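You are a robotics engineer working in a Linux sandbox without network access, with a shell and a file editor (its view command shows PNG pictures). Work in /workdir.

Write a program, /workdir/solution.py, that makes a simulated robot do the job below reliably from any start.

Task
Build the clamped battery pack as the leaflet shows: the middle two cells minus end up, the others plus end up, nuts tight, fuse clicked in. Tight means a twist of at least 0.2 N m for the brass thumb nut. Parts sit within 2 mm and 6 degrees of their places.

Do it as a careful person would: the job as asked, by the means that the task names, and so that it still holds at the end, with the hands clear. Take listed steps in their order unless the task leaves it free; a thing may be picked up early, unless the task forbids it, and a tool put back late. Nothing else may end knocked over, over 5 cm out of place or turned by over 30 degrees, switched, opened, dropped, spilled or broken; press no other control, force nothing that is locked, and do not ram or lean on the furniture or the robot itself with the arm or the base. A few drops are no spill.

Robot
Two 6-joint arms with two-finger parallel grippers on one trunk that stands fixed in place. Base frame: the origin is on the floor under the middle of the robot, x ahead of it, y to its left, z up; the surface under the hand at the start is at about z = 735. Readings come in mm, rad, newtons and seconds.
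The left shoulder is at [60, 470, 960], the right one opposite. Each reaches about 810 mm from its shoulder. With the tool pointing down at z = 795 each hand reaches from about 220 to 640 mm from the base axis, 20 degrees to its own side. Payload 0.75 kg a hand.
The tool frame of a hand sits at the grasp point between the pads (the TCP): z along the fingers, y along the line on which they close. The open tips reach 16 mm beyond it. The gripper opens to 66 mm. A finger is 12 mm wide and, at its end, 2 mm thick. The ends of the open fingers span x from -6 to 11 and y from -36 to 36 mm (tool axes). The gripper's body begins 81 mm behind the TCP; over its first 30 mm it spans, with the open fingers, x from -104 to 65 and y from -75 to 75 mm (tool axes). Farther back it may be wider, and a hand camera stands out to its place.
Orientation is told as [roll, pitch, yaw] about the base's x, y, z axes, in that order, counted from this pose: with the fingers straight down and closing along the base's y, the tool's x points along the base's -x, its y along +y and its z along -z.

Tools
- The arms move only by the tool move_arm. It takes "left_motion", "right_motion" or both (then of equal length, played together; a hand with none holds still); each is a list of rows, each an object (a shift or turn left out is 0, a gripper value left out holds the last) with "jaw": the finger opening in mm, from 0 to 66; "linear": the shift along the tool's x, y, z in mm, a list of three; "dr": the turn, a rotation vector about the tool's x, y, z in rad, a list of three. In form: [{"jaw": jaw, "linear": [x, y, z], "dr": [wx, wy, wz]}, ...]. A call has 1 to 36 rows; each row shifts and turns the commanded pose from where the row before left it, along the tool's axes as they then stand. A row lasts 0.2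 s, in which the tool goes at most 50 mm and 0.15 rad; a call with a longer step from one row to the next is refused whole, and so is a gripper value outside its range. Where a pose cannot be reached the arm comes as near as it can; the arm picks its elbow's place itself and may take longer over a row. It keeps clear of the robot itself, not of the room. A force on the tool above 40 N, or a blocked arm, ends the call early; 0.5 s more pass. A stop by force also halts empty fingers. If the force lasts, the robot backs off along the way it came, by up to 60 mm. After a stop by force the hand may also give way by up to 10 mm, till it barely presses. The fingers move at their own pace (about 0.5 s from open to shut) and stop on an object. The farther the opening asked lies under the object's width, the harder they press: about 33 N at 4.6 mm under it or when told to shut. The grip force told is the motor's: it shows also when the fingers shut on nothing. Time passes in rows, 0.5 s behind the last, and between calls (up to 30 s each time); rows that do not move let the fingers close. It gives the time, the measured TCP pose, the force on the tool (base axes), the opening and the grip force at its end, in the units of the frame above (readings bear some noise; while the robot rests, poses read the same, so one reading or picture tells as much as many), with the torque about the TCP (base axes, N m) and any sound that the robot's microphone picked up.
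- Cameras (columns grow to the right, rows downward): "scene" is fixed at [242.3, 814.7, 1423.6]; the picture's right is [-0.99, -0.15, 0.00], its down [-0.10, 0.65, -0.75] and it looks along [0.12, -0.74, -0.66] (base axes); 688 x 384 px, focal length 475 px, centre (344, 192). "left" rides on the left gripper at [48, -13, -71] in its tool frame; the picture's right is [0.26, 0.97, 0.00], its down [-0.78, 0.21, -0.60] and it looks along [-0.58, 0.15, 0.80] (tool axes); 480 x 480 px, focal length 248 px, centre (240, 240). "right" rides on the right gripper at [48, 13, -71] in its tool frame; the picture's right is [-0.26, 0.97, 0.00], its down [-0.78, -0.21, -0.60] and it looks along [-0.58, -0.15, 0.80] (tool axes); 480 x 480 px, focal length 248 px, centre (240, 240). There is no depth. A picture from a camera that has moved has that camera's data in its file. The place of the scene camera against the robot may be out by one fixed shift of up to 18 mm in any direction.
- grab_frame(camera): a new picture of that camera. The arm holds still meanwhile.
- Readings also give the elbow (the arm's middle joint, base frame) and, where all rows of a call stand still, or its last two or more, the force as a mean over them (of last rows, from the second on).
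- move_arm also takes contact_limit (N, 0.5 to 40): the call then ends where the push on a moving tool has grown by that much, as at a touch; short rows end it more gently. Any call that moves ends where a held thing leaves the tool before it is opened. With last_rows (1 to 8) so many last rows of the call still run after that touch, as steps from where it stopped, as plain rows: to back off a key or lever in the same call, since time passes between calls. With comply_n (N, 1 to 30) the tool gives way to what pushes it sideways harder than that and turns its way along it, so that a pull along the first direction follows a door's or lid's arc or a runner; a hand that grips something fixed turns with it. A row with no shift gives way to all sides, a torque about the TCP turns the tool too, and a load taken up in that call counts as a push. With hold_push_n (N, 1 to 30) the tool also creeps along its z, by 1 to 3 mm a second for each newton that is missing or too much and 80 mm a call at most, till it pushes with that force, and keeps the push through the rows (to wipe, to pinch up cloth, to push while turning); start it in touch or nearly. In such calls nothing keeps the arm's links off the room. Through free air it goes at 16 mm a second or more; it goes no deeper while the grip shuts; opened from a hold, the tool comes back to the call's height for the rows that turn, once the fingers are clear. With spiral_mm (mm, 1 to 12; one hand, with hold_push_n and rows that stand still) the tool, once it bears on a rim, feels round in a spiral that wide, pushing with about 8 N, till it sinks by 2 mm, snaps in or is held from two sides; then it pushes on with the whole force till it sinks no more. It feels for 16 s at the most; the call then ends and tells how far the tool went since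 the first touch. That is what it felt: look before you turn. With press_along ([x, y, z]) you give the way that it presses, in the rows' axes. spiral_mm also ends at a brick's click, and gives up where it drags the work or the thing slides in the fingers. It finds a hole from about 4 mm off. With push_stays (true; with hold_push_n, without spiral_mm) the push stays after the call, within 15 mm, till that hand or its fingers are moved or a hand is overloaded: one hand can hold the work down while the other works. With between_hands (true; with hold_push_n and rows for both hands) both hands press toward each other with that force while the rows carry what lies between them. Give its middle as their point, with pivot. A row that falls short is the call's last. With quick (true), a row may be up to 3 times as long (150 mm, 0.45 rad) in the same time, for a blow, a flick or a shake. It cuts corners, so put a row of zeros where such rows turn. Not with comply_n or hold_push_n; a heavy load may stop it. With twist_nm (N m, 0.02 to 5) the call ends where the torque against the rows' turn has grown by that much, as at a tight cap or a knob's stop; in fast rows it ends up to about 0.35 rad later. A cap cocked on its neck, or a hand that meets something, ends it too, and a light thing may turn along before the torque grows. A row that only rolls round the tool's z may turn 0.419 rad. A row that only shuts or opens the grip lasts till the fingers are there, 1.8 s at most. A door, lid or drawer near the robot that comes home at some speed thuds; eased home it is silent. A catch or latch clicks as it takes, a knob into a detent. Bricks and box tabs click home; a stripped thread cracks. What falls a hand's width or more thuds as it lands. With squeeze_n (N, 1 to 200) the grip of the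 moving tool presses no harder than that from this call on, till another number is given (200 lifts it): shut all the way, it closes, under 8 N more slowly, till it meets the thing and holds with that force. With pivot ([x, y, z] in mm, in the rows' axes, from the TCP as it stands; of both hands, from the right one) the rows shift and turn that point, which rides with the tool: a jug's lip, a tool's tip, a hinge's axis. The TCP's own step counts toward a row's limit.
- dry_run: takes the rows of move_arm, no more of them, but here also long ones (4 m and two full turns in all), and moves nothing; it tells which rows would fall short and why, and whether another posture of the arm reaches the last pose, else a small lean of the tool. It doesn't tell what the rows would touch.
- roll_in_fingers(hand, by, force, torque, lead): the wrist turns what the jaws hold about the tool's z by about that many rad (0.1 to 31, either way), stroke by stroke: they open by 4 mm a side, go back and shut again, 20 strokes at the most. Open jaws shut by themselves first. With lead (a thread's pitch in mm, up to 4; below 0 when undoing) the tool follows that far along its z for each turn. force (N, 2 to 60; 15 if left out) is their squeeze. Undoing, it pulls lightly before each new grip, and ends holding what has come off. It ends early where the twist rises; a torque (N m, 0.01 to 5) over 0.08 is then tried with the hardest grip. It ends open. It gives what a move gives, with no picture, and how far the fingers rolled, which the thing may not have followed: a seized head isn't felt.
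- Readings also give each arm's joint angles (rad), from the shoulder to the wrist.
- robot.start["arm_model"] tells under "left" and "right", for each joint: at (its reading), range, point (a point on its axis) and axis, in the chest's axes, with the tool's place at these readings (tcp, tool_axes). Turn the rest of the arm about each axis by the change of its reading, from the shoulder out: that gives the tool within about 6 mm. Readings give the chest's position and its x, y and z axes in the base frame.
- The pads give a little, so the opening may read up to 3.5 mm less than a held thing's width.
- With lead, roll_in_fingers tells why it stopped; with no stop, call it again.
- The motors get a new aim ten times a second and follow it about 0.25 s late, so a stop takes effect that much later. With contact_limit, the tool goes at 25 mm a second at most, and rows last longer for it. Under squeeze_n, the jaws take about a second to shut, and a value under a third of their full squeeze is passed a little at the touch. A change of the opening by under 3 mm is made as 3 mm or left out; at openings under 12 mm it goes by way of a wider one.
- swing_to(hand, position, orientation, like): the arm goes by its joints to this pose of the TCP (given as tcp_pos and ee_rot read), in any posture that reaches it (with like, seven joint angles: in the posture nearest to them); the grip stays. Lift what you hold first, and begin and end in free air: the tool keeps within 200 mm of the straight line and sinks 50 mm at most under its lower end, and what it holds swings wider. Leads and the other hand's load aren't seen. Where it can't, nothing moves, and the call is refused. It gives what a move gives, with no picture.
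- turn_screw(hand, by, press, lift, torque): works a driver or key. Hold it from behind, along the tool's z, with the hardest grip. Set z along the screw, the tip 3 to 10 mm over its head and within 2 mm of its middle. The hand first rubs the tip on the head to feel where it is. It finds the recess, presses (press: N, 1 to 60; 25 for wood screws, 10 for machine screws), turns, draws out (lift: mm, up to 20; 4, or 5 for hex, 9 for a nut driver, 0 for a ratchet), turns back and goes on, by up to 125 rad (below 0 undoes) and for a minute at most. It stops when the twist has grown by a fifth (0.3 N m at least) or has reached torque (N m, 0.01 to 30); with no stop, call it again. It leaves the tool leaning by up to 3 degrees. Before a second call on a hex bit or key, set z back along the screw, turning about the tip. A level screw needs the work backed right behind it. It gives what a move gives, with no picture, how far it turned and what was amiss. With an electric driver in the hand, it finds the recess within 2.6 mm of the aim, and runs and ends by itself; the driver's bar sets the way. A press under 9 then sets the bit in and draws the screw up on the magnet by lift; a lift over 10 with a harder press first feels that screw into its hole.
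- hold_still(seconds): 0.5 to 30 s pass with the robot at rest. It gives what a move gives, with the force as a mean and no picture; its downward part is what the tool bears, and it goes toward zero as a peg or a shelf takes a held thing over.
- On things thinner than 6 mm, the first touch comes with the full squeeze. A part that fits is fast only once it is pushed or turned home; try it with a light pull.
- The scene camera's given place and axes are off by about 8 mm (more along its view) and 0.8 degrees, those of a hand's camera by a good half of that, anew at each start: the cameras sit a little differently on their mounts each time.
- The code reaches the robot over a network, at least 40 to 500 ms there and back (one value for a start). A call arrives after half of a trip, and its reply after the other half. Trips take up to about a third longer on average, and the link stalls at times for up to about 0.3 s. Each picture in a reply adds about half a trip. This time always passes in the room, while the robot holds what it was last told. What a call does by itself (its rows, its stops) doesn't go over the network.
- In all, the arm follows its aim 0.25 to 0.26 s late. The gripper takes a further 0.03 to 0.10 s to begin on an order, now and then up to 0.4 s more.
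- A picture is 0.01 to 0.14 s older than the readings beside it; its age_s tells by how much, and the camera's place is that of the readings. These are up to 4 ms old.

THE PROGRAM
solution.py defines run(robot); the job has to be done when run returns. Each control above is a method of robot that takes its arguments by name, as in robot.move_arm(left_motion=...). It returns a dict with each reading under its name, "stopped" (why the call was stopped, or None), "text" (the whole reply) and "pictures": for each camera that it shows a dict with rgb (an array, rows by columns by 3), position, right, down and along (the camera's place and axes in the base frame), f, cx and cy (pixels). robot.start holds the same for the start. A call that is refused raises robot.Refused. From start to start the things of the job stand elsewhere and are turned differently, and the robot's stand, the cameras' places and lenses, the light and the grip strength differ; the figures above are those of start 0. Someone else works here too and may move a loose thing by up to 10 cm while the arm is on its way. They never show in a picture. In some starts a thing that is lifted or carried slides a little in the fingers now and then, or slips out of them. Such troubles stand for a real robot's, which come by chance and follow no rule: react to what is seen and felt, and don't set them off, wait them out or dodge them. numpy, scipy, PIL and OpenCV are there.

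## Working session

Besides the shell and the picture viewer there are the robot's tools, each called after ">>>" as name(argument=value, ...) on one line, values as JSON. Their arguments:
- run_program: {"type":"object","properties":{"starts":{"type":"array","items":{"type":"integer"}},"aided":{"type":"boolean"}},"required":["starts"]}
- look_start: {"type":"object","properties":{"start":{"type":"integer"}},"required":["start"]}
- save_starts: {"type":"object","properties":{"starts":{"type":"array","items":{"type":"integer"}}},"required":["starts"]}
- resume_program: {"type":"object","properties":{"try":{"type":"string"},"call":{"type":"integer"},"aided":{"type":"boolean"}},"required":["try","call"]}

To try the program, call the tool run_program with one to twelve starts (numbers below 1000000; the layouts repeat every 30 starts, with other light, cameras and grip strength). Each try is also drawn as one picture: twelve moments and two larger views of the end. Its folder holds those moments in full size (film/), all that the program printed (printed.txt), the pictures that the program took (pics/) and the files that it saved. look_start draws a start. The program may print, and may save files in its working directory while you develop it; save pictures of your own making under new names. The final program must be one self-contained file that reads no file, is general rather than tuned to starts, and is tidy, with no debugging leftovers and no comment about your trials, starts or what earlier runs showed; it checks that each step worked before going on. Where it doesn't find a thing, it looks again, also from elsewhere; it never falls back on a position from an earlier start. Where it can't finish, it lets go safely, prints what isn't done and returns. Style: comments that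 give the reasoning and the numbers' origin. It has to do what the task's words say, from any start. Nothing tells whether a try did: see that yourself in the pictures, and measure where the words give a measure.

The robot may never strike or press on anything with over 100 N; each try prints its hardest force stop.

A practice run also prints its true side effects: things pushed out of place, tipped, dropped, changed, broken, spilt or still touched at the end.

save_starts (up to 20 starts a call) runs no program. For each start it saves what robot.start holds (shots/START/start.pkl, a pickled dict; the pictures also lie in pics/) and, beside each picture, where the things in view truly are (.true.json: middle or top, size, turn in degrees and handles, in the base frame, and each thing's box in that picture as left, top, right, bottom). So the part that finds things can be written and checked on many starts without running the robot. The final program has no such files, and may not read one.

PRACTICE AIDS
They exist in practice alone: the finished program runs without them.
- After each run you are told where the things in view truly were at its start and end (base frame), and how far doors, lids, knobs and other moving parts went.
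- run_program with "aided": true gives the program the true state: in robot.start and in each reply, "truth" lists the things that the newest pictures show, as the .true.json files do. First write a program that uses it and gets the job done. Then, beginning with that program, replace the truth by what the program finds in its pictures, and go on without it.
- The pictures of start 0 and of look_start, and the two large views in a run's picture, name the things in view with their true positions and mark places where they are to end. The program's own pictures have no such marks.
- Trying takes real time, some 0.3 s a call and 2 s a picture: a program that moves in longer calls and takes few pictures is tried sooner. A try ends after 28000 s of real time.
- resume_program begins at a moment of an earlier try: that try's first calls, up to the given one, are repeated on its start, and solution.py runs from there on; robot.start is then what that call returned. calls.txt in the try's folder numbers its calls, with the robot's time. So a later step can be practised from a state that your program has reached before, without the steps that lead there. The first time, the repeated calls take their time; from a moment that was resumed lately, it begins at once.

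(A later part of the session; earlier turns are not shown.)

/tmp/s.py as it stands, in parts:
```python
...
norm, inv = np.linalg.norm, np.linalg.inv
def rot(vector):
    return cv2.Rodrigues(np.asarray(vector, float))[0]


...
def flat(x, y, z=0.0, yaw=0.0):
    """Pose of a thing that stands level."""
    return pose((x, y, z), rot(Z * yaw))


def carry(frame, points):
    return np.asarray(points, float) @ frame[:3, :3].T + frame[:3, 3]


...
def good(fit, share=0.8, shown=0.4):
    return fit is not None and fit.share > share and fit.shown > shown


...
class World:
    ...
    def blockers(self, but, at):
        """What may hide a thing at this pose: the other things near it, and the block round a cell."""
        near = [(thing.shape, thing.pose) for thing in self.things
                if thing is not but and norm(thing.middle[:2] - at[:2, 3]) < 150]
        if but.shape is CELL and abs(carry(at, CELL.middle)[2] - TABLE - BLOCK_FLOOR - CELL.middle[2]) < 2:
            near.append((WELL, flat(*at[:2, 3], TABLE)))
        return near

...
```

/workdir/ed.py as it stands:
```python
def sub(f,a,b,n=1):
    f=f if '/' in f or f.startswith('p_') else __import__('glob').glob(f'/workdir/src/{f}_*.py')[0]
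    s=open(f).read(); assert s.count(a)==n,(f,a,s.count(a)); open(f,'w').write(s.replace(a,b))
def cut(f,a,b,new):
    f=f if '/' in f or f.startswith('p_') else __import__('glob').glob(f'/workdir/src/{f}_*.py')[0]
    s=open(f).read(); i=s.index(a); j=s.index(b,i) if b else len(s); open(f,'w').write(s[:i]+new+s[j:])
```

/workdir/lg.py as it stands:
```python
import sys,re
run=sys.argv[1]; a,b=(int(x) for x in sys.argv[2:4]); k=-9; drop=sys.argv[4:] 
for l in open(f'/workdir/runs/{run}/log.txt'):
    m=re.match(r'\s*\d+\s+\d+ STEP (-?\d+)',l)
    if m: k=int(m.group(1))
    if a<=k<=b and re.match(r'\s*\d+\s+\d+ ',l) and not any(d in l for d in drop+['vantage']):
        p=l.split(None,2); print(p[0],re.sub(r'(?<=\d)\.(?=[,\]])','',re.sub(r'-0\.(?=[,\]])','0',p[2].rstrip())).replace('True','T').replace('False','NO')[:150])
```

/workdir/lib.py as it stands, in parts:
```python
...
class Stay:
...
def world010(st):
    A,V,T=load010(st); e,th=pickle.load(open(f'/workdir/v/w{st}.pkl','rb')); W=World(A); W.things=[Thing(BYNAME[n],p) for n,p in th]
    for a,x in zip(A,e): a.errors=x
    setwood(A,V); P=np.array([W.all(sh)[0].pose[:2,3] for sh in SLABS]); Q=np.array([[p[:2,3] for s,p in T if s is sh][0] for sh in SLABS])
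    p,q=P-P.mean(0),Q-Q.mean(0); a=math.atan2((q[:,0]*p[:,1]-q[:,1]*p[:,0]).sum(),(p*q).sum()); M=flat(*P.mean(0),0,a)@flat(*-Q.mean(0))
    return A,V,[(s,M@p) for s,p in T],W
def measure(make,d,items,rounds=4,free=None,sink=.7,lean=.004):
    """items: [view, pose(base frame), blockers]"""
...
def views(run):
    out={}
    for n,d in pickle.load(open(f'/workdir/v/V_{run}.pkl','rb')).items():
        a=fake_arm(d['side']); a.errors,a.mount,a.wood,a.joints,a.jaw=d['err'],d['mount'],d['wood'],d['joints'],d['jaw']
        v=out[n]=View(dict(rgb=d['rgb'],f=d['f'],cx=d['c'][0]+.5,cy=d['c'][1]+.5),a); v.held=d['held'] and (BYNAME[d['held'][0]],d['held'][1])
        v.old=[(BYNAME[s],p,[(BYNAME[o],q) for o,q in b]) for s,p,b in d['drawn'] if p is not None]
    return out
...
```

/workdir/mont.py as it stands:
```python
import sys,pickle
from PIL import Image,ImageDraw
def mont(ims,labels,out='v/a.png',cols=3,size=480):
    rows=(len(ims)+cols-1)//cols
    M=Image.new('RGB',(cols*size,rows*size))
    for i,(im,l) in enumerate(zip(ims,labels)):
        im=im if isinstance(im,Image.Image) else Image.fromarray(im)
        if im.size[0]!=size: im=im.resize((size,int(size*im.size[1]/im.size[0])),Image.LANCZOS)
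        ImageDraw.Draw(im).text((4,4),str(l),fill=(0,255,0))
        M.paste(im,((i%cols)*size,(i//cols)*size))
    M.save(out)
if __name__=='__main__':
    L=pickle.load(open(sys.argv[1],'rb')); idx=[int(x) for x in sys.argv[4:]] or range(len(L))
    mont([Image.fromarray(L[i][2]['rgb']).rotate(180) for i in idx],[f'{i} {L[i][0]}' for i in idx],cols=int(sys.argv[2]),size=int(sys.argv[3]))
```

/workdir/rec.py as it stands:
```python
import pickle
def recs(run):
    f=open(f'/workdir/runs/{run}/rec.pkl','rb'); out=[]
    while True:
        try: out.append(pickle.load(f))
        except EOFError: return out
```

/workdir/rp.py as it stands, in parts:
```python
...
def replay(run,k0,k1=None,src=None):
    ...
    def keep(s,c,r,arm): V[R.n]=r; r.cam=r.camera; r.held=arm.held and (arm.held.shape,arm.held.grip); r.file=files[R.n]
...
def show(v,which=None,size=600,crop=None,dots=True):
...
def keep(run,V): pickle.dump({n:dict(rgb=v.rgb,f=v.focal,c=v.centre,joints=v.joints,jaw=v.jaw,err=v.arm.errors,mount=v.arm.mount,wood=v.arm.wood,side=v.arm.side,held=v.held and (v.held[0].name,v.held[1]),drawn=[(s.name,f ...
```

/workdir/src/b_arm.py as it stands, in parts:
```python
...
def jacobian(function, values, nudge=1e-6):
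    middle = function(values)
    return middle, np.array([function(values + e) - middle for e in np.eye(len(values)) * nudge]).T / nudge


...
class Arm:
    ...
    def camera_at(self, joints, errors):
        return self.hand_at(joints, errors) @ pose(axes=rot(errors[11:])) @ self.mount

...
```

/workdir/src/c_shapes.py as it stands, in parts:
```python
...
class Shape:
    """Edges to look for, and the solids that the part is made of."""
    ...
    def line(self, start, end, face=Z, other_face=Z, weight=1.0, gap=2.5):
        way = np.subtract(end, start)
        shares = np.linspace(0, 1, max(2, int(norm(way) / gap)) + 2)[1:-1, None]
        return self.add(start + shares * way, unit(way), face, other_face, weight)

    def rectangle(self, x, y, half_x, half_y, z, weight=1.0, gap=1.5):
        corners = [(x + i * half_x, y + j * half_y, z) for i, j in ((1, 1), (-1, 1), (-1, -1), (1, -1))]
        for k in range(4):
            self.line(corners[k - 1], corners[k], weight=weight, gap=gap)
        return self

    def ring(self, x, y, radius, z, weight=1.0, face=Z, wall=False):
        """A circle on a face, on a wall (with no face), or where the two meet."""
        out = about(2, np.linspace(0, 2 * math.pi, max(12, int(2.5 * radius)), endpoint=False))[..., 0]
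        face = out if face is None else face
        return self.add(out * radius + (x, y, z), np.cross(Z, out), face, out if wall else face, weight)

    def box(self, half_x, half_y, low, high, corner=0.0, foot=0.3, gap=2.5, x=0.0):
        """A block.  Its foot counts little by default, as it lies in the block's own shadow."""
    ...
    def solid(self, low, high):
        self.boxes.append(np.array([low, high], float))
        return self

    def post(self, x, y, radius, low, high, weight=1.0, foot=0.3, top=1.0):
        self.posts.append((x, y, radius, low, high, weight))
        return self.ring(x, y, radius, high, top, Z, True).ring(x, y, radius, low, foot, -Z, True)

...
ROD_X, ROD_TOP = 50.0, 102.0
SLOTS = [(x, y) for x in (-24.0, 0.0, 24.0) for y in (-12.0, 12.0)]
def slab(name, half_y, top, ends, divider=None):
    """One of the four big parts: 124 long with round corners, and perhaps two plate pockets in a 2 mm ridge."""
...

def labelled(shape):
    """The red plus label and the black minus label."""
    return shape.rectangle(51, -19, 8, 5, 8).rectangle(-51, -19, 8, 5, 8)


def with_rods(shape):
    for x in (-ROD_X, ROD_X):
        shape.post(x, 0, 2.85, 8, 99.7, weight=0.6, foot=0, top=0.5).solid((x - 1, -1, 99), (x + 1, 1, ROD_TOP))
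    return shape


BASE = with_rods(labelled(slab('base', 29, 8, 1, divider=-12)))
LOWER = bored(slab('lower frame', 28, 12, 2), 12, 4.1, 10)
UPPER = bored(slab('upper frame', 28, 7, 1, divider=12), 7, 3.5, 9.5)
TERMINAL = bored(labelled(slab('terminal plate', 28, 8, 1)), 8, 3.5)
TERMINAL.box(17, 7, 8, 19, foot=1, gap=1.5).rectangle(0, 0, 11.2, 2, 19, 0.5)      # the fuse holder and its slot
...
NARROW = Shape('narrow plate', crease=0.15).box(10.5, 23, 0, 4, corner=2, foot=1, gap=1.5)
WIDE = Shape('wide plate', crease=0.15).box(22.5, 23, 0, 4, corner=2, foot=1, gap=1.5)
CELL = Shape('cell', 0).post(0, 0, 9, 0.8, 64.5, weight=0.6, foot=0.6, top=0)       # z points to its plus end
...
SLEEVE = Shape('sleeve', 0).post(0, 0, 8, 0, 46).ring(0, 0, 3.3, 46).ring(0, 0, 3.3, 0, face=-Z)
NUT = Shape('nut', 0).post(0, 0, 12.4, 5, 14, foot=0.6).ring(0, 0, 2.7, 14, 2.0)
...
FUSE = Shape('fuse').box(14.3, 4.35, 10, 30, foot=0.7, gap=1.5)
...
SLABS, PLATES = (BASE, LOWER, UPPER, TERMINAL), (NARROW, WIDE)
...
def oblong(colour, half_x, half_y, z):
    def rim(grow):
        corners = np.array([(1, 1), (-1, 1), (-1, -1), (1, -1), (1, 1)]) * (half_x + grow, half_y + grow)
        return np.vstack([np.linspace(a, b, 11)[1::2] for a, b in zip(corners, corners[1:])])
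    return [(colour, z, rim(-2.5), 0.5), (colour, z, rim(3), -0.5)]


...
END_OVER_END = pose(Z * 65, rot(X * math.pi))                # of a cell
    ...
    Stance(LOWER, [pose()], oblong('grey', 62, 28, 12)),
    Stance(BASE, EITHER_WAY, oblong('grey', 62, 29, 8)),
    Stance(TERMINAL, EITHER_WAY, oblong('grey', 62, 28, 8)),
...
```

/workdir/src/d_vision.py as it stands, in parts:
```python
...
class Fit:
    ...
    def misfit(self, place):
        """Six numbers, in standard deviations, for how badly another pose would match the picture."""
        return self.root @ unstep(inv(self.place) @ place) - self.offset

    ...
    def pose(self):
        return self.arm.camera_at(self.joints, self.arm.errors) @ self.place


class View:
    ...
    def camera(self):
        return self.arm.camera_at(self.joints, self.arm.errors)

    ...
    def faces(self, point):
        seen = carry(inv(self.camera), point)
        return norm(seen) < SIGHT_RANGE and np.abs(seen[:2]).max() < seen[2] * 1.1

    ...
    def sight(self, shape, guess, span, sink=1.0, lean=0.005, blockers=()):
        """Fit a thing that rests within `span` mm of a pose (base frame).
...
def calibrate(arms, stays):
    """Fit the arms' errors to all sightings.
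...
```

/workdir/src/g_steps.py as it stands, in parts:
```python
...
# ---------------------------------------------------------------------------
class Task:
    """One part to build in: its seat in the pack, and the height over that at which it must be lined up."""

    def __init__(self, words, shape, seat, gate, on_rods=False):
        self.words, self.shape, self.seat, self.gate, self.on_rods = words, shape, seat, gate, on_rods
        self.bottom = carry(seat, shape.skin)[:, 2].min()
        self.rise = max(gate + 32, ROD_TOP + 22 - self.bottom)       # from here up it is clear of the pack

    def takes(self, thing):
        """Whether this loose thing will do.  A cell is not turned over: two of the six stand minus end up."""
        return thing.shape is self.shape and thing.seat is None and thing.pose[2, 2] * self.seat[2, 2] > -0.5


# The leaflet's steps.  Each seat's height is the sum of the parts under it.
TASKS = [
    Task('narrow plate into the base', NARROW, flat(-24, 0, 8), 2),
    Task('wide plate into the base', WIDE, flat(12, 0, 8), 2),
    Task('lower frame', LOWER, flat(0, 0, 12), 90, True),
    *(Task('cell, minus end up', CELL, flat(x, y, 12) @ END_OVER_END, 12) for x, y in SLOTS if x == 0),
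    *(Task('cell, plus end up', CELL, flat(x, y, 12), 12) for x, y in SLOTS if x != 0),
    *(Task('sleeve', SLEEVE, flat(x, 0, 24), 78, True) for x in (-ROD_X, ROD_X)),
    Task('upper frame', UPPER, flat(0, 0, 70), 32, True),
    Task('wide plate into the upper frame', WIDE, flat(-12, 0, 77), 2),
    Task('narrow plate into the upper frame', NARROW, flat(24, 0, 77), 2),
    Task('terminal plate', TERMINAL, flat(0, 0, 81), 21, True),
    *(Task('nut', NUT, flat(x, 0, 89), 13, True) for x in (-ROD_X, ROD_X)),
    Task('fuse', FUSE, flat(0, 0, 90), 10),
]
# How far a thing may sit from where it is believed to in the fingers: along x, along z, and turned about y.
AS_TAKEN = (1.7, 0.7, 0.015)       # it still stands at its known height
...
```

View /workdir/v/a.png

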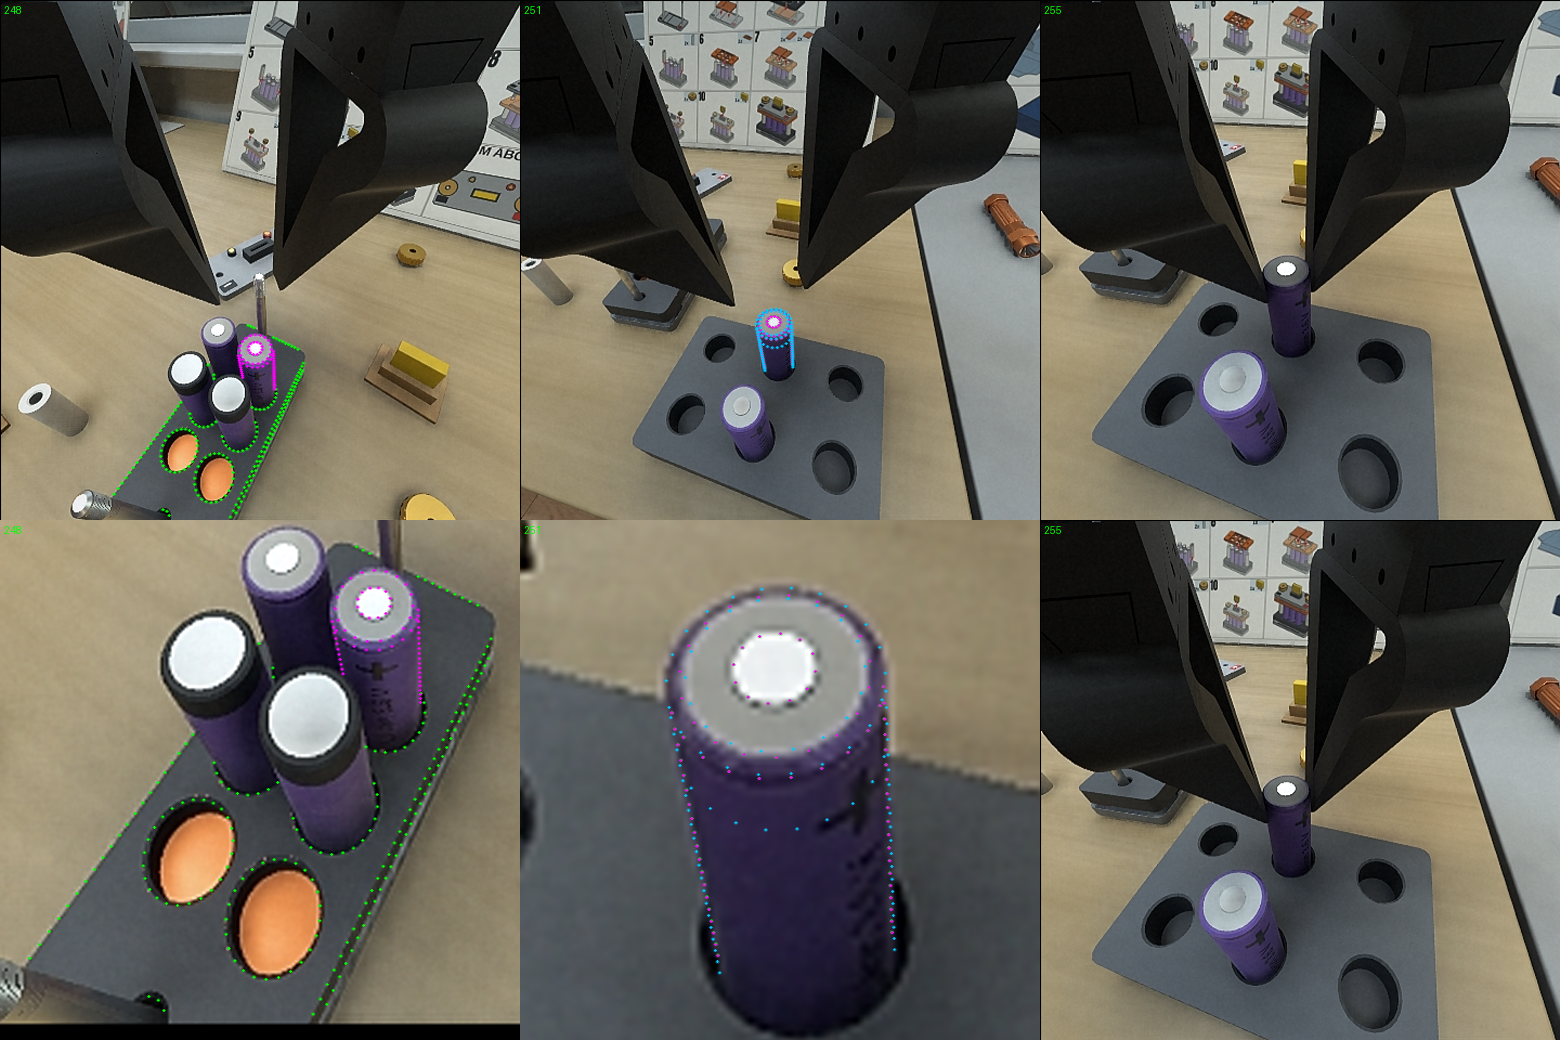

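```bash
cd /workdir && export OMP_NUM_THREADS=1 OPENBLAS_NUM_THREADS=1 && python3 - <<'E'
from rp import *
G,job,V=replay('017_start11',0,2)
print(list(V))
mont([show(V[n],['base'],size=780,dots=False) for n in (61,74,76,118)],[61,74,76,118],'v/a.png',2,780)
E
```

```text
[49, 54, 56, 58, 61, 68, 72, 74, 76, 79, 82, 84, 86, 89, 96, 103, 110, 114, 116, 118]
```

View /workdir/v/a.png

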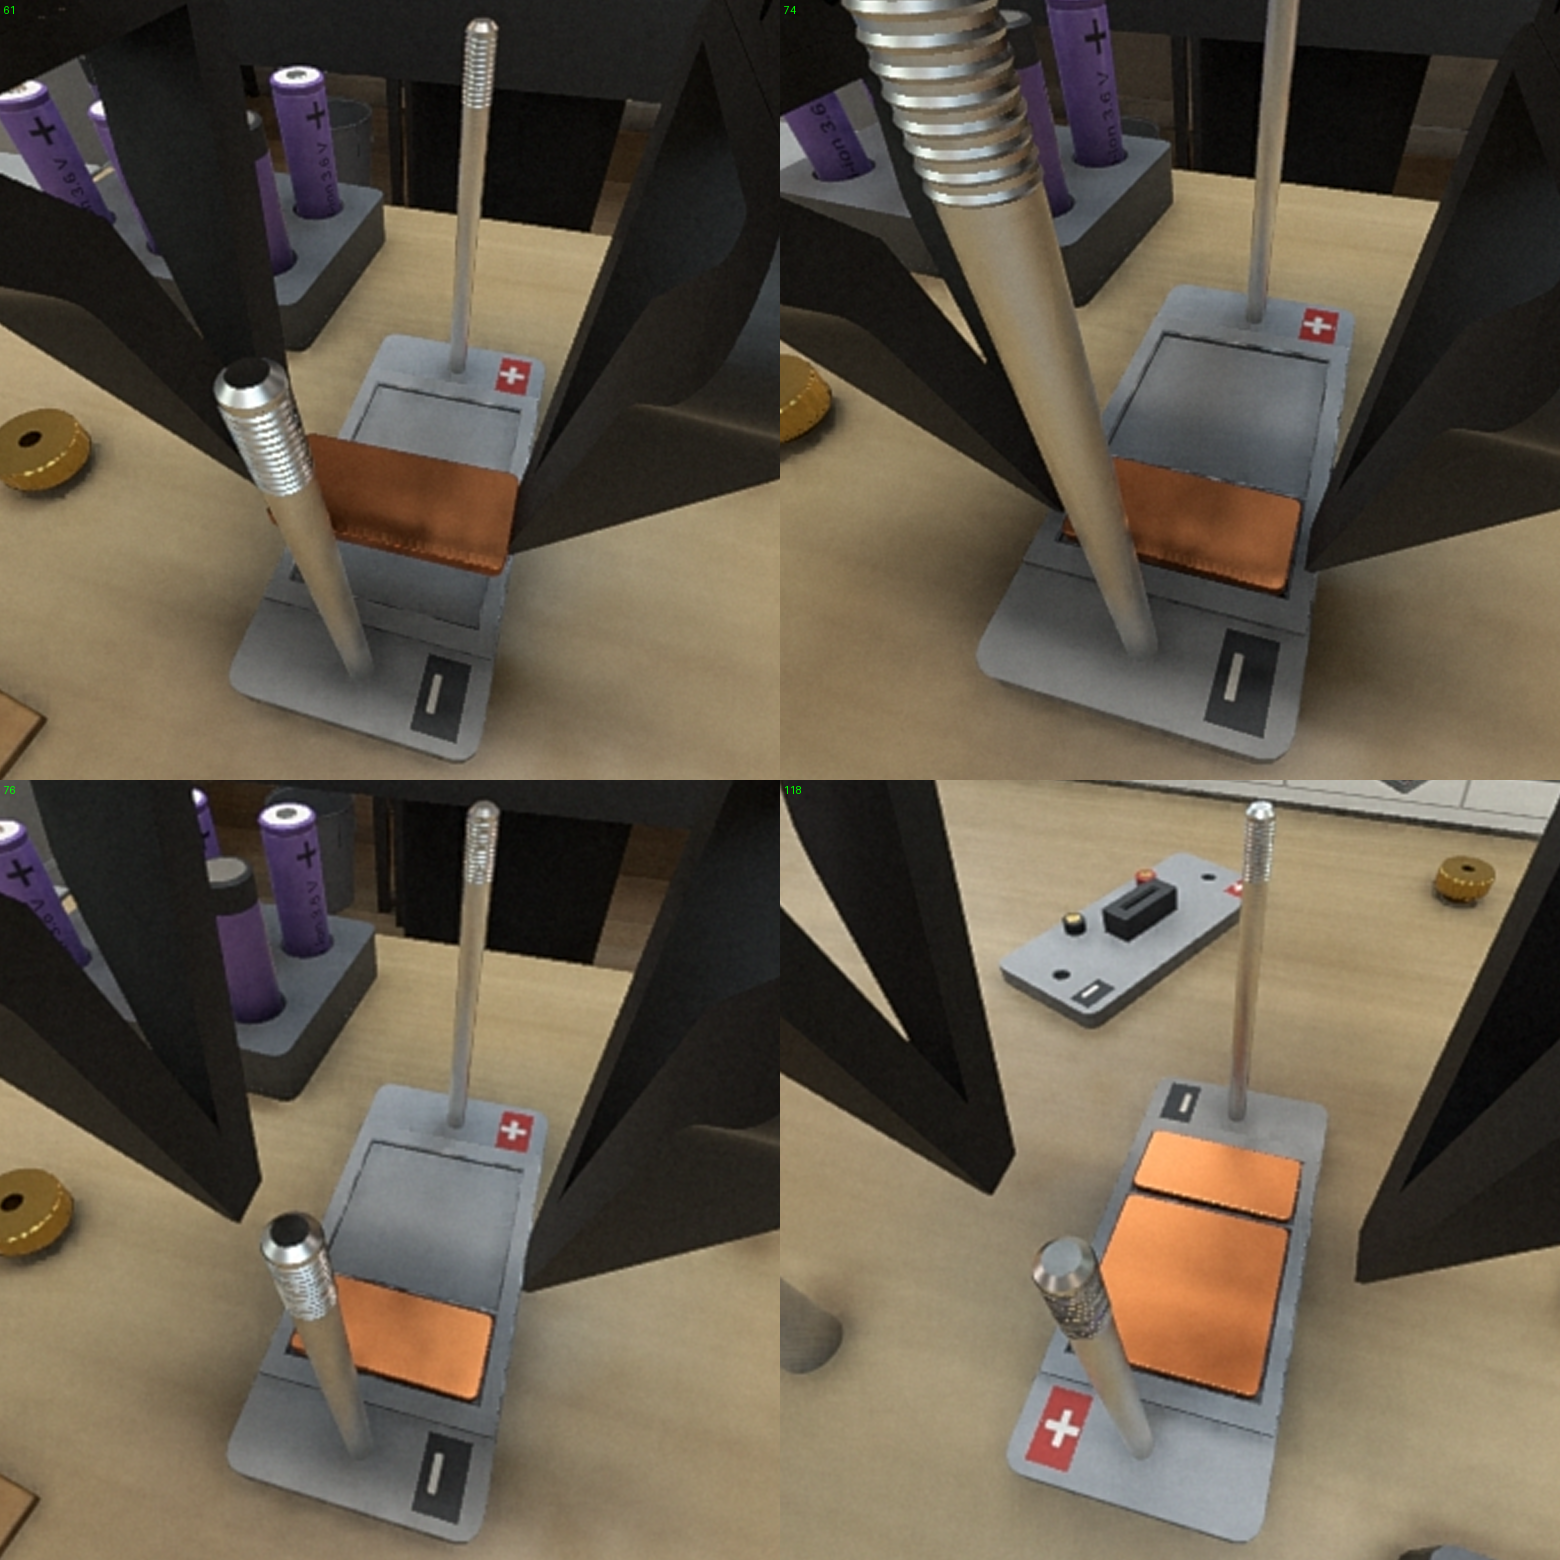

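```bash
cd /workdir && export OMP_NUM_THREADS=1 OPENBLAS_NUM_THREADS=1 && cat > m32.py <<'E'
from lib import *
# calibrate on things whose heights are told by the truth (lower frame, cells, sleeves, plates, upper), then measure the base & terminal
items={BASE:[],TERMINAL:[],UPPER:[],NUT:[],FUSE:[]}
for st in range(8):
    A,V,T,W=world010(st); stays=[]
    for t in W.things:
        if t.shape in (LOWER,CELL,SLEEVE,NARROW,WIDE,UPPER):
            t.fits=[f for f in (W.sight(v,t,3) for v in V if v.faces(t.middle)) if good(f)]
            if t.fits: stays.append(t)
    calibrate(A,stays)
    out=[]
    for t in W.things:
        if t.shape in items or t.shape is LOWER:
            F=[f for f in (W.sight(v,t,3,sink=2.9) for v in V if v.faces(t.middle)) if good(f)]
            s=Stay(t.shape,t.pose); 
            # joint fit x,y,z,yaw
            def mis(p): return np.concatenate([f.misfit(inv(f.arm.camera_at(f.joints,f.arm.errors))@pose(p[:3]+t.pose[:3,3],rot(Z*p[3])@t.pose[:3,:3])) for f in F]+[p[3:]/.1])
            if len(F)>1:
                o,J=jacobian(mis,np.zeros(4)); p=-np.linalg.lstsq(J,o,rcond=None)[0]; out.append('%s %.1f'%(t.shape.name[:5],p[2]))
                if t.shape in items: items[t.shape]+=[(v,pose(p[:3]*(1,1,0)+t.pose[:3,3],rot(Z*p[3])@t.pose[:3,:3]),W.blockers(t,t.pose)) for v in V if v.faces(t.middle)]
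    print(st,out)
def mk(d):
    s=Shape('b',1).box(62,29,d['foot'],d['top'],corner=5); s.edges=s.edges[(np.abs(s.edges[:,0])>42)|(s.edges[:,2]<4)]
    for side in(1,-1): s.line((-40,d['ry']*side,d['ridge']),(40,d['ry']*side,d['ridge']),Y*side,Z)
    s.rectangle(51,-19,8,5,d['lab']).rectangle(-51,-19,8,5,d['lab'])
    for x in(-50,50): s.post(x,0,2.85,20,95,weight=.6,foot=0,top=0).ring(x,0,2.85,d['rod'],1,Z,True)
    return s
measure(mk,dict(foot=0.,top=9.,ridge=11.,ry=28.1,lab=9.,rod=100.),items[BASE],sink=.15)
E
python3 m32.py
```

```text
0 ['base 2.2', 'lower -0.1', 'upper 0.0', 'termi 0.1', 'nut 0.3', 'nut 0.5', 'fuse -1.6']
1 ['base 2.2', 'lower -0.3', 'upper -0.1', 'termi -0.7', 'nut -1.9', 'nut 0.3', 'fuse -0.6']
2 ['base 2.8', 'lower 0.0', 'upper -0.4', 'termi -0.4', 'nut 0.9', 'nut 0.5', 'fuse 1.9']
3 ['base 1.8', 'lower 0.0', 'upper -0.1', 'termi 0.8', 'nut 0.4', 'nut 0.1', 'fuse -0.4']
4 ['base 2.0', 'lower -0.2', 'upper -0.0', 'termi -0.3', 'nut 0.6', 'nut 2.6', 'fuse -0.0']
5 ['base 2.1', 'lower 0.0', 'upper 0.0', 'termi 0.5', 'nut 0.6', 'nut 0.2', 'fuse 0.1']
6 ['base 2.0', 'lower -0.3', 'upper 0.5', 'termi 0.5', 'nut -0.3', 'nut 0.8', 'fuse -0.0']
7 ['base 2.7', 'lower -0.2', 'upper 0.9', 'termi 0.3', 'nut 0.8', 'nut 0.9', 'fuse 0.2']
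53 share 0.93 {'foot': '1.97±0.22', 'top': '9.47±0.13', 'ridge': '10.73±0.15', 'ry': '28.72±0.03', 'lab': '9.79±0.14', 'rod': '100.78±0.12'}
```

```bash
cd /workdir && python3 lg.py 017_start7 9 12 held; grep -n "left the tool" -B1 -A1 runs/017_start7/log.txt | cut -c1-250
```

```text
278 STEP 9 sleeve
278 pick sleeve [420.1,249.7,758] left cost 1.15 w 16.00 lean 0 to [370.4,163.5,761.7]
281 land T 1 [-0.6,-0.7,-0.7] F [1.3,-0.6,2.9]
282 grip 0.00 14.60
284 picked T slee:0.85/0.81 [-1.1,-0.3,0.4]
287 pack T lowe:0.88/0.46 rods:0.75/0.45 [-0.1,0.1,-0.4,0,0.1,0]
287 miss [-0.9,0.5,112.7]
290 pack T lowe:0.90/0.46 rods:0.70/0.45 [-0.1,-0.1,0.3,0,0,0.1]
290 miss [-0.4,0.8,108.9]
294 land NO 4 [-1.1,-0.9,0] F [-0.3,-1,3.6]
295 line z130.6 [-1.1,-0.8,2.2] F [0.3,-0.6,13]
295 sink NO
298 pack T lowe:0.88/0.44 rods:0.75/0.25 [0,0.1,-0.3,0,0,-0.1]
298 miss [0.1,2,89.1]
300 land T 2 [0.6,-0.4,0.1] F [0.4,-1.3,3.5]
301 line z130.4 [0.8,-0.4,1.6] F [0.5,0.2,5]
302 line z126.4 [1.2,0.5,0.3] F [1.9,-0.4,3.6]
303 line z117.7 [1.2,0.3,0.7] F [2,-0.4,3.9]
304 line z108.9 [1.2,0.7,-0.1] F [1.6,0.1,2.2]
305 line z100.2 [1,0.3,0.2] F [2.7,-1.2,4.5]
306 line z91.4 [1,0,-0.1] F [3.3,-0.2,4.1]
307 line z82.7 [1.1,0.5,0.9] F [2.1,-0.4,4]
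308 line z73.9 [0.9,0.2,1.4] F [3.3,-1.8,3.6]
309 line z65.2 [0.8,0.8,-0.6] F [-0.5,2.6,3.1]
310 line z56.4 [0.5,0.2,0.2] F [1.5,-0.3,4.5]
310 sink T
311 grip 36.10 36.70
313 pack T lowe:0.86/0.35 rods:0.62/0.45 [-0.8,-0.4,-1.4,-0.1,-0.1,0.1]
313 seated slee:0.87/0.79 [0.2,0,0.8] [0.4,-0.2,0]
314 STEP 10 sleeve
314 pick sleeve [518.3,141.7,758] left cost 1.29 w 16.00 lean 0 to [271.5,158.5,758.9]
319 land T 3 [1.4,0.1,0.7] F [0.3,-1.6,2.8]
320 grip 0.00 15.00
322 picked T slee:0.87/0.83 [0.2,1.1,0.8]
325 pack T lowe:0.88/0.46 rods:0.66/0.46 [0.2,0.1,0.7,0,0,-0.1]
325 miss [-0.7,0.5,110.9]
328 pack T lowe:0.89/0.45 rods:0.66/0.40 [0.6,0.5,0.1,0,0,0.2]
328 miss [-1,-1.7,107.9]
332 land T 4 [-0.7,-0.4,-0.6] F [-1.6,-0.3,2.6]
333 line z129.4 [-0.7,-1.3,3.9] F [-0.4,-2.1,18.1]
333 sink NO
336 pack T lowe:0.95/0.44 rods:0.78/0.35 [-0.2,-0.4,0,0,0,-0.1]
336 miss [0.7,2.3,89.1]
338 land T 2 [-0.1,0.5,-0.9] F [0.6,-0.1,3.1]
339 line z128.8 [-0.2,0.2,0.4] F [1.6,-1,4.5]
340 line z124.8 [0,0.3,0.3] F [0.6,0.5,3]
341 line z116.0 [0.5,0.2,0.7] F [1.4,0.6,3.5]
342 line z107.3 [0.6,0.4,1.1] F [2.7,0,4.7]
343 line z98.5 [0.9,0.4,2.4] F [1.5,1.3,5.9]
343 sink NO
346 pack T lowe:0.92/0.44 rods:0.78/0.23 [0.1,-0.4,0,0,0,0.1]
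346 miss [0.2,2.7,88.5]
348 land T 2 [0.1,0.2,-1.1] F [-0.2,-0.9,2.2]
349 line z129.1 [1,-0.5,3.2] F [2.4,0.6,7.6]
349 sink NO
352 pack T lowe:0.88/0.46 rods:0.84/0.24 [0.3,0.2,-0.1,0,0,0.2]
352 miss [-1.2,1.9,88.4]
354 land T 2 [-0.6,-0.2,-1.4] F [-0.1,-0.9,3]
355 line z129.2 [0,-1.3,4.1] F [0.3,0.2,16.8]
355 sink NO
358 pack T lowe:0.86/0.45 rods:0.78/0.28 [0,0.2,0.1,0,0,0.1]
358 miss [0.4,1.4,88.7]
361 land T 3 [-0.6,-0.2,0.4] F [0.4,-0.8,3.5]
362 line z129.1 [-0.1,0.4,0.6] F [1,0,4]
363 line z125.1 [0,0.1,0.2] F [1.6,-0.1,3.6]
364 line z116.4 [0.1,1,0.8] F [1.6,-0.9,3.9]
365 line z107.6 [0.2,1.2,0.1] F [1.5,0.9,3.8]
366 line z98.9 [0.1,0.6,1] F [1.7,0.9,4.4]
367 line z90.1 [0.5,1.2,0] F [3.5,-2.4,4]
368 line z81.4 [0.6,1.1,0.4] F [1.8,-0.4,3.8]
369 line z72.6 [0.6,0.6,0] F [2.1,0,4.2]
370 line z63.9 [0.7,0.6,-0.3] F [2,-0.9,4.1]
371 line z55.1 [0.4,0.4,1.8] F [0.4,1.2,7.2]
371 sink T
372 grip 36.30 35.80
374 pack T lowe:0.81/0.36 rods:0.53/0.45 [-0.6,-0.2,-0.1,0.1,-0.1,-0.1]
374 seated slee:0.84/0.83 [-1.7,-0.2,1.3] [-0.2,0,0]
375 STEP 11 upper frame
375 pick upper frame [510.7,415.3,739.5] left cost 1.14 w 56.00 lean 0 to [320.5,161.3,806.1]
381 land T 3 [-0.6,-0.5,-1.2] F [-7,0.6,2.6]
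382 grip 0.00 55.20
384 picked T uppe:0.95/0.98 [-0.1,-0.4,0.1]
387 pack T lowe:0.92/0.39 rods:None [-0.3,0.7,0.5,0,-0.1,-0.1]
387 miss [5.4,88,55.9]
390 pack NO uppe:0.90/0.98 lowe:None [0,0,0,0,0,0]
390 miss [0.3,-1.1,60]
393 land T 3 [-0.7,-0.5,-1.1] F [-0.7,-1.5,3.2]
394 line z99.9 [-0.5,0.1,0.7] F [0.9,0.9,3.7]
396 line z95.9 [-0.4,0.4,-0.2] F [0,-1,3.5]
397 line z87.9 [-0.6,0.4,0.1] F [0,-1.2,3.5]
398 line z79.9 [-0.5,0.4,-0.3] F [0.5,-0.6,2.7]
399 line z71.9 [-0.7,0.9,0.7] F [-2.6,3.8,5.6]
399 sink T
400 grip 66.00 66.00
402 pack NO uppe:0.93/0.98 lowe:None [0,0,0,0,0,0]
402 seated uppe:0.95/0.76 [0.6,-0.4,-1] [0,-0.4,-0.1]
403 STEP 12 wide plate into the upper frame
403 pick wide plate [296,467.9,749] left cost 0.82 w 46.00 lean 0 to [333,161.3,813.8]
410 land T 4 [-0.4,-0.2,-0.4] F [-0.1,0.7,3.8]
411 grip 0.00 45.10
413 picked T wide:1.00/1.00 [0.3,-0.6,-1.1]
415 FAIL 12 Trouble('the left arm was stopped on its way')
371- 414    738   vantage [-28.2,31.7,0.]
372: 415    743 !! move_arm stopped in row 19 (left hand): the held thing left the tool; the commanded pose is now the measured one t: 743.3
373-left_tcp_pos: [400.0, 218.1, 876.5]
```

```bash
cd /workdir && python3 - <<'E'
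from rec import recs
R=recs('017_start7'); r=[x for x in R if x[3].get('stopped')][0]; print({k:v for k,v in r[3].items() if k not in('text','pictures') and 'right' not in k})
E
python3 - <<'E'
from ed import *
sub('c','''def labelled(shape):
    """The red plus label and the black minus label."""
    return shape.rectangle(51, -19, 8, 5, 8).rectangle(-51, -19, 8, 5, 8)
''','''def labelled(shape, top):
    """The red plus label and the black minus label."""
    return shape.rectangle(51, -19, 8, 5, top).rectangle(-51, -19, 8, 5, top)
''')
sub('c',"shape.post(x, 0, 2.85, 8, 99.7, weight=0.6, foot=0, top=0.5).solid((x - 1, -1, 99), (x + 1, 1, ROD_TOP))",
 "shape.post(x, 0, 2.85, 10, ROD_TOP - 0.7, weight=0.6, foot=0, top=0.5)       # its tip is chamfered")
sub('c',"BASE = with_rods(labelled(slab('base', 29, 8, 1, divider=-12)))","BASE = with_rods(labelled(slab('base', 29, 10, 1, divider=-12), 10))\nBASE.edges[BASE.edges[:, 2] == 0, 2] = 2       # its sides end 2 mm over the bench")
sub('c',"labelled(slab('terminal plate', 28, 8, 1)), 8, 3.5)","labelled(slab('terminal plate', 28, 8, 1), 8), 8, 3.5)")
sub('c',"oblong('grey', 62, 29, 8)","oblong('grey', 62, 29, 10)")
cut('g',"TASKS = [","# How far a thing","""TASKS = [
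    Task('narrow plate into the base', NARROW, flat(-24, 0, 10), 12),
    Task('wide plate into the base', WIDE, flat(12, 0, 10), 12),
    Task('lower frame', LOWER, flat(0, 0, 14), ROD_TOP),
    *(Task('cell, minus end up', CELL, flat(x, y, 14) @ END_OVER_END, 26) for x, y in SLOTS if x == 0),
    *(Task('cell, plus end up', CELL, flat(x, y, 14), 26) for x, y in SLOTS if x != 0),
    *(Task('sleeve', SLEEVE, flat(x, 0, 26), ROD_TOP) for x in (-ROD_X, ROD_X)),
    Task('upper frame', UPPER, flat(0, 0, 72), ROD_TOP),
    Task('wide plate into the upper frame', WIDE, flat(-12, 0, 79), 81),
    Task('narrow plate into the upper frame', NARROW, flat(24, 0, 79), 81),
    Task('terminal plate', TERMINAL, flat(0, 0, 83), ROD_TOP),
    *(Task('nut', NUT, flat(x, 0, 91), ROD_TOP) for x in (-ROD_X, ROD_X)),
    Task('fuse', FUSE, flat(0, 0, 92), 102),
]
""")
cut('g',"class Task:","    def takes",'''class Task:
    """One part to build in: its seat in the pack, and the height of the rim or the rods' tips that it has to pass."""

    def __init__(self, words, shape, seat, rim):
        self.words, self.shape, self.seat = words, shape, seat
        self.on_rods = shape in (*SLABS, SLEEVE, NUT)
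        bottom = carry(seat, shape.skin)[:, 2].min()
        self.gate = rim - bottom                                    # so high over its seat it must be lined up
        self.rise = max(self.gate + 32, ROD_TOP + 22 - bottom)      # from here up it is clear of the pack

''')
E
export OMP_NUM_THREADS=1 OPENBLAS_NUM_THREADS=1; python3 - <<'E'
from lib import *
import rp
G,job,V=rp.replay('017_start11',0,2); rp.keep('017_start11',V); V=views('017_start11')
it=[(V[n],V[n].camera@[p for s,p,b in V[n].old if s is BASE][-1]@pose(-Z*2),[(o,V[n].camera@q) for o,q in [b for s,p,b in V[n].old if s is BASE][-1]]) for n in (58,61,76,86,89,118)]
def mk(d):
    s=labelled(slab('base',29,10,1,divider=-12),10)
    for x in(-50,50): s.post(x,0,d['r'],20,95,weight=.6,foot=0,top=0).ring(x,0,d['r'],d['rod'],3,Z,True).ring(x,0,d['r2'],d['tip'],3)
    return s
Q=measure(mk,dict(r=2.85,rod=101.,r2=1.7,tip=102.),it,sink=1.5)
for v,at,bl in it: f=v.sight(BASE,at,3,1.5,blockers=bl); print('%.2f'%f.share,f.pose[2,3].round(1))
E
```

```text
{'stopped': 'stopped in row 19 (left hand): the held thing left the tool; the commanded pose is now the measured one', 't': 743.3, 'left_tcp_pos': [400.0, 218.1, 876.5], 'left_ee_rot': [-0.054, -0.021, 0.484], 'left_ft_force': [-2.2, 0.9, -1.0], 'left_wrist_torque': [-0.04, -0.13, -0.01], 'left_gripper_width': 0.0, 'left_grasp_force': 22.8, 'left_joint angles': [0.635, 0.323, 0.0, 1.77, 0.007, 0.991, 1.114], 'left_elbow': [182.0, 380.1, 1225.0], "left joints allow a turn about the tool's z of": [4.189, -1.92], 'chest position': [0.0, 0.1, 960.0], 'chest axes': [[1.0, 0.0, 0.0], [0.0, 1.0, 0.0], [0.0, 0.0, 1.0]], 'heard': 'thud', 'stopped in row 19 (left hand)': 'the held thing left the tool; the commanded pose is now the measured one'}
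6 share 0.94 {'r': '2.88±0.02', 'rod': '101.21±0.11', 'r2': '1.88±0.03', 'tip': '102.31±0.11'}
0.98 735.0
0.96 735.3
0.95 734.7
0.91 735.2
0.93 735.5
0.95 735.0
```

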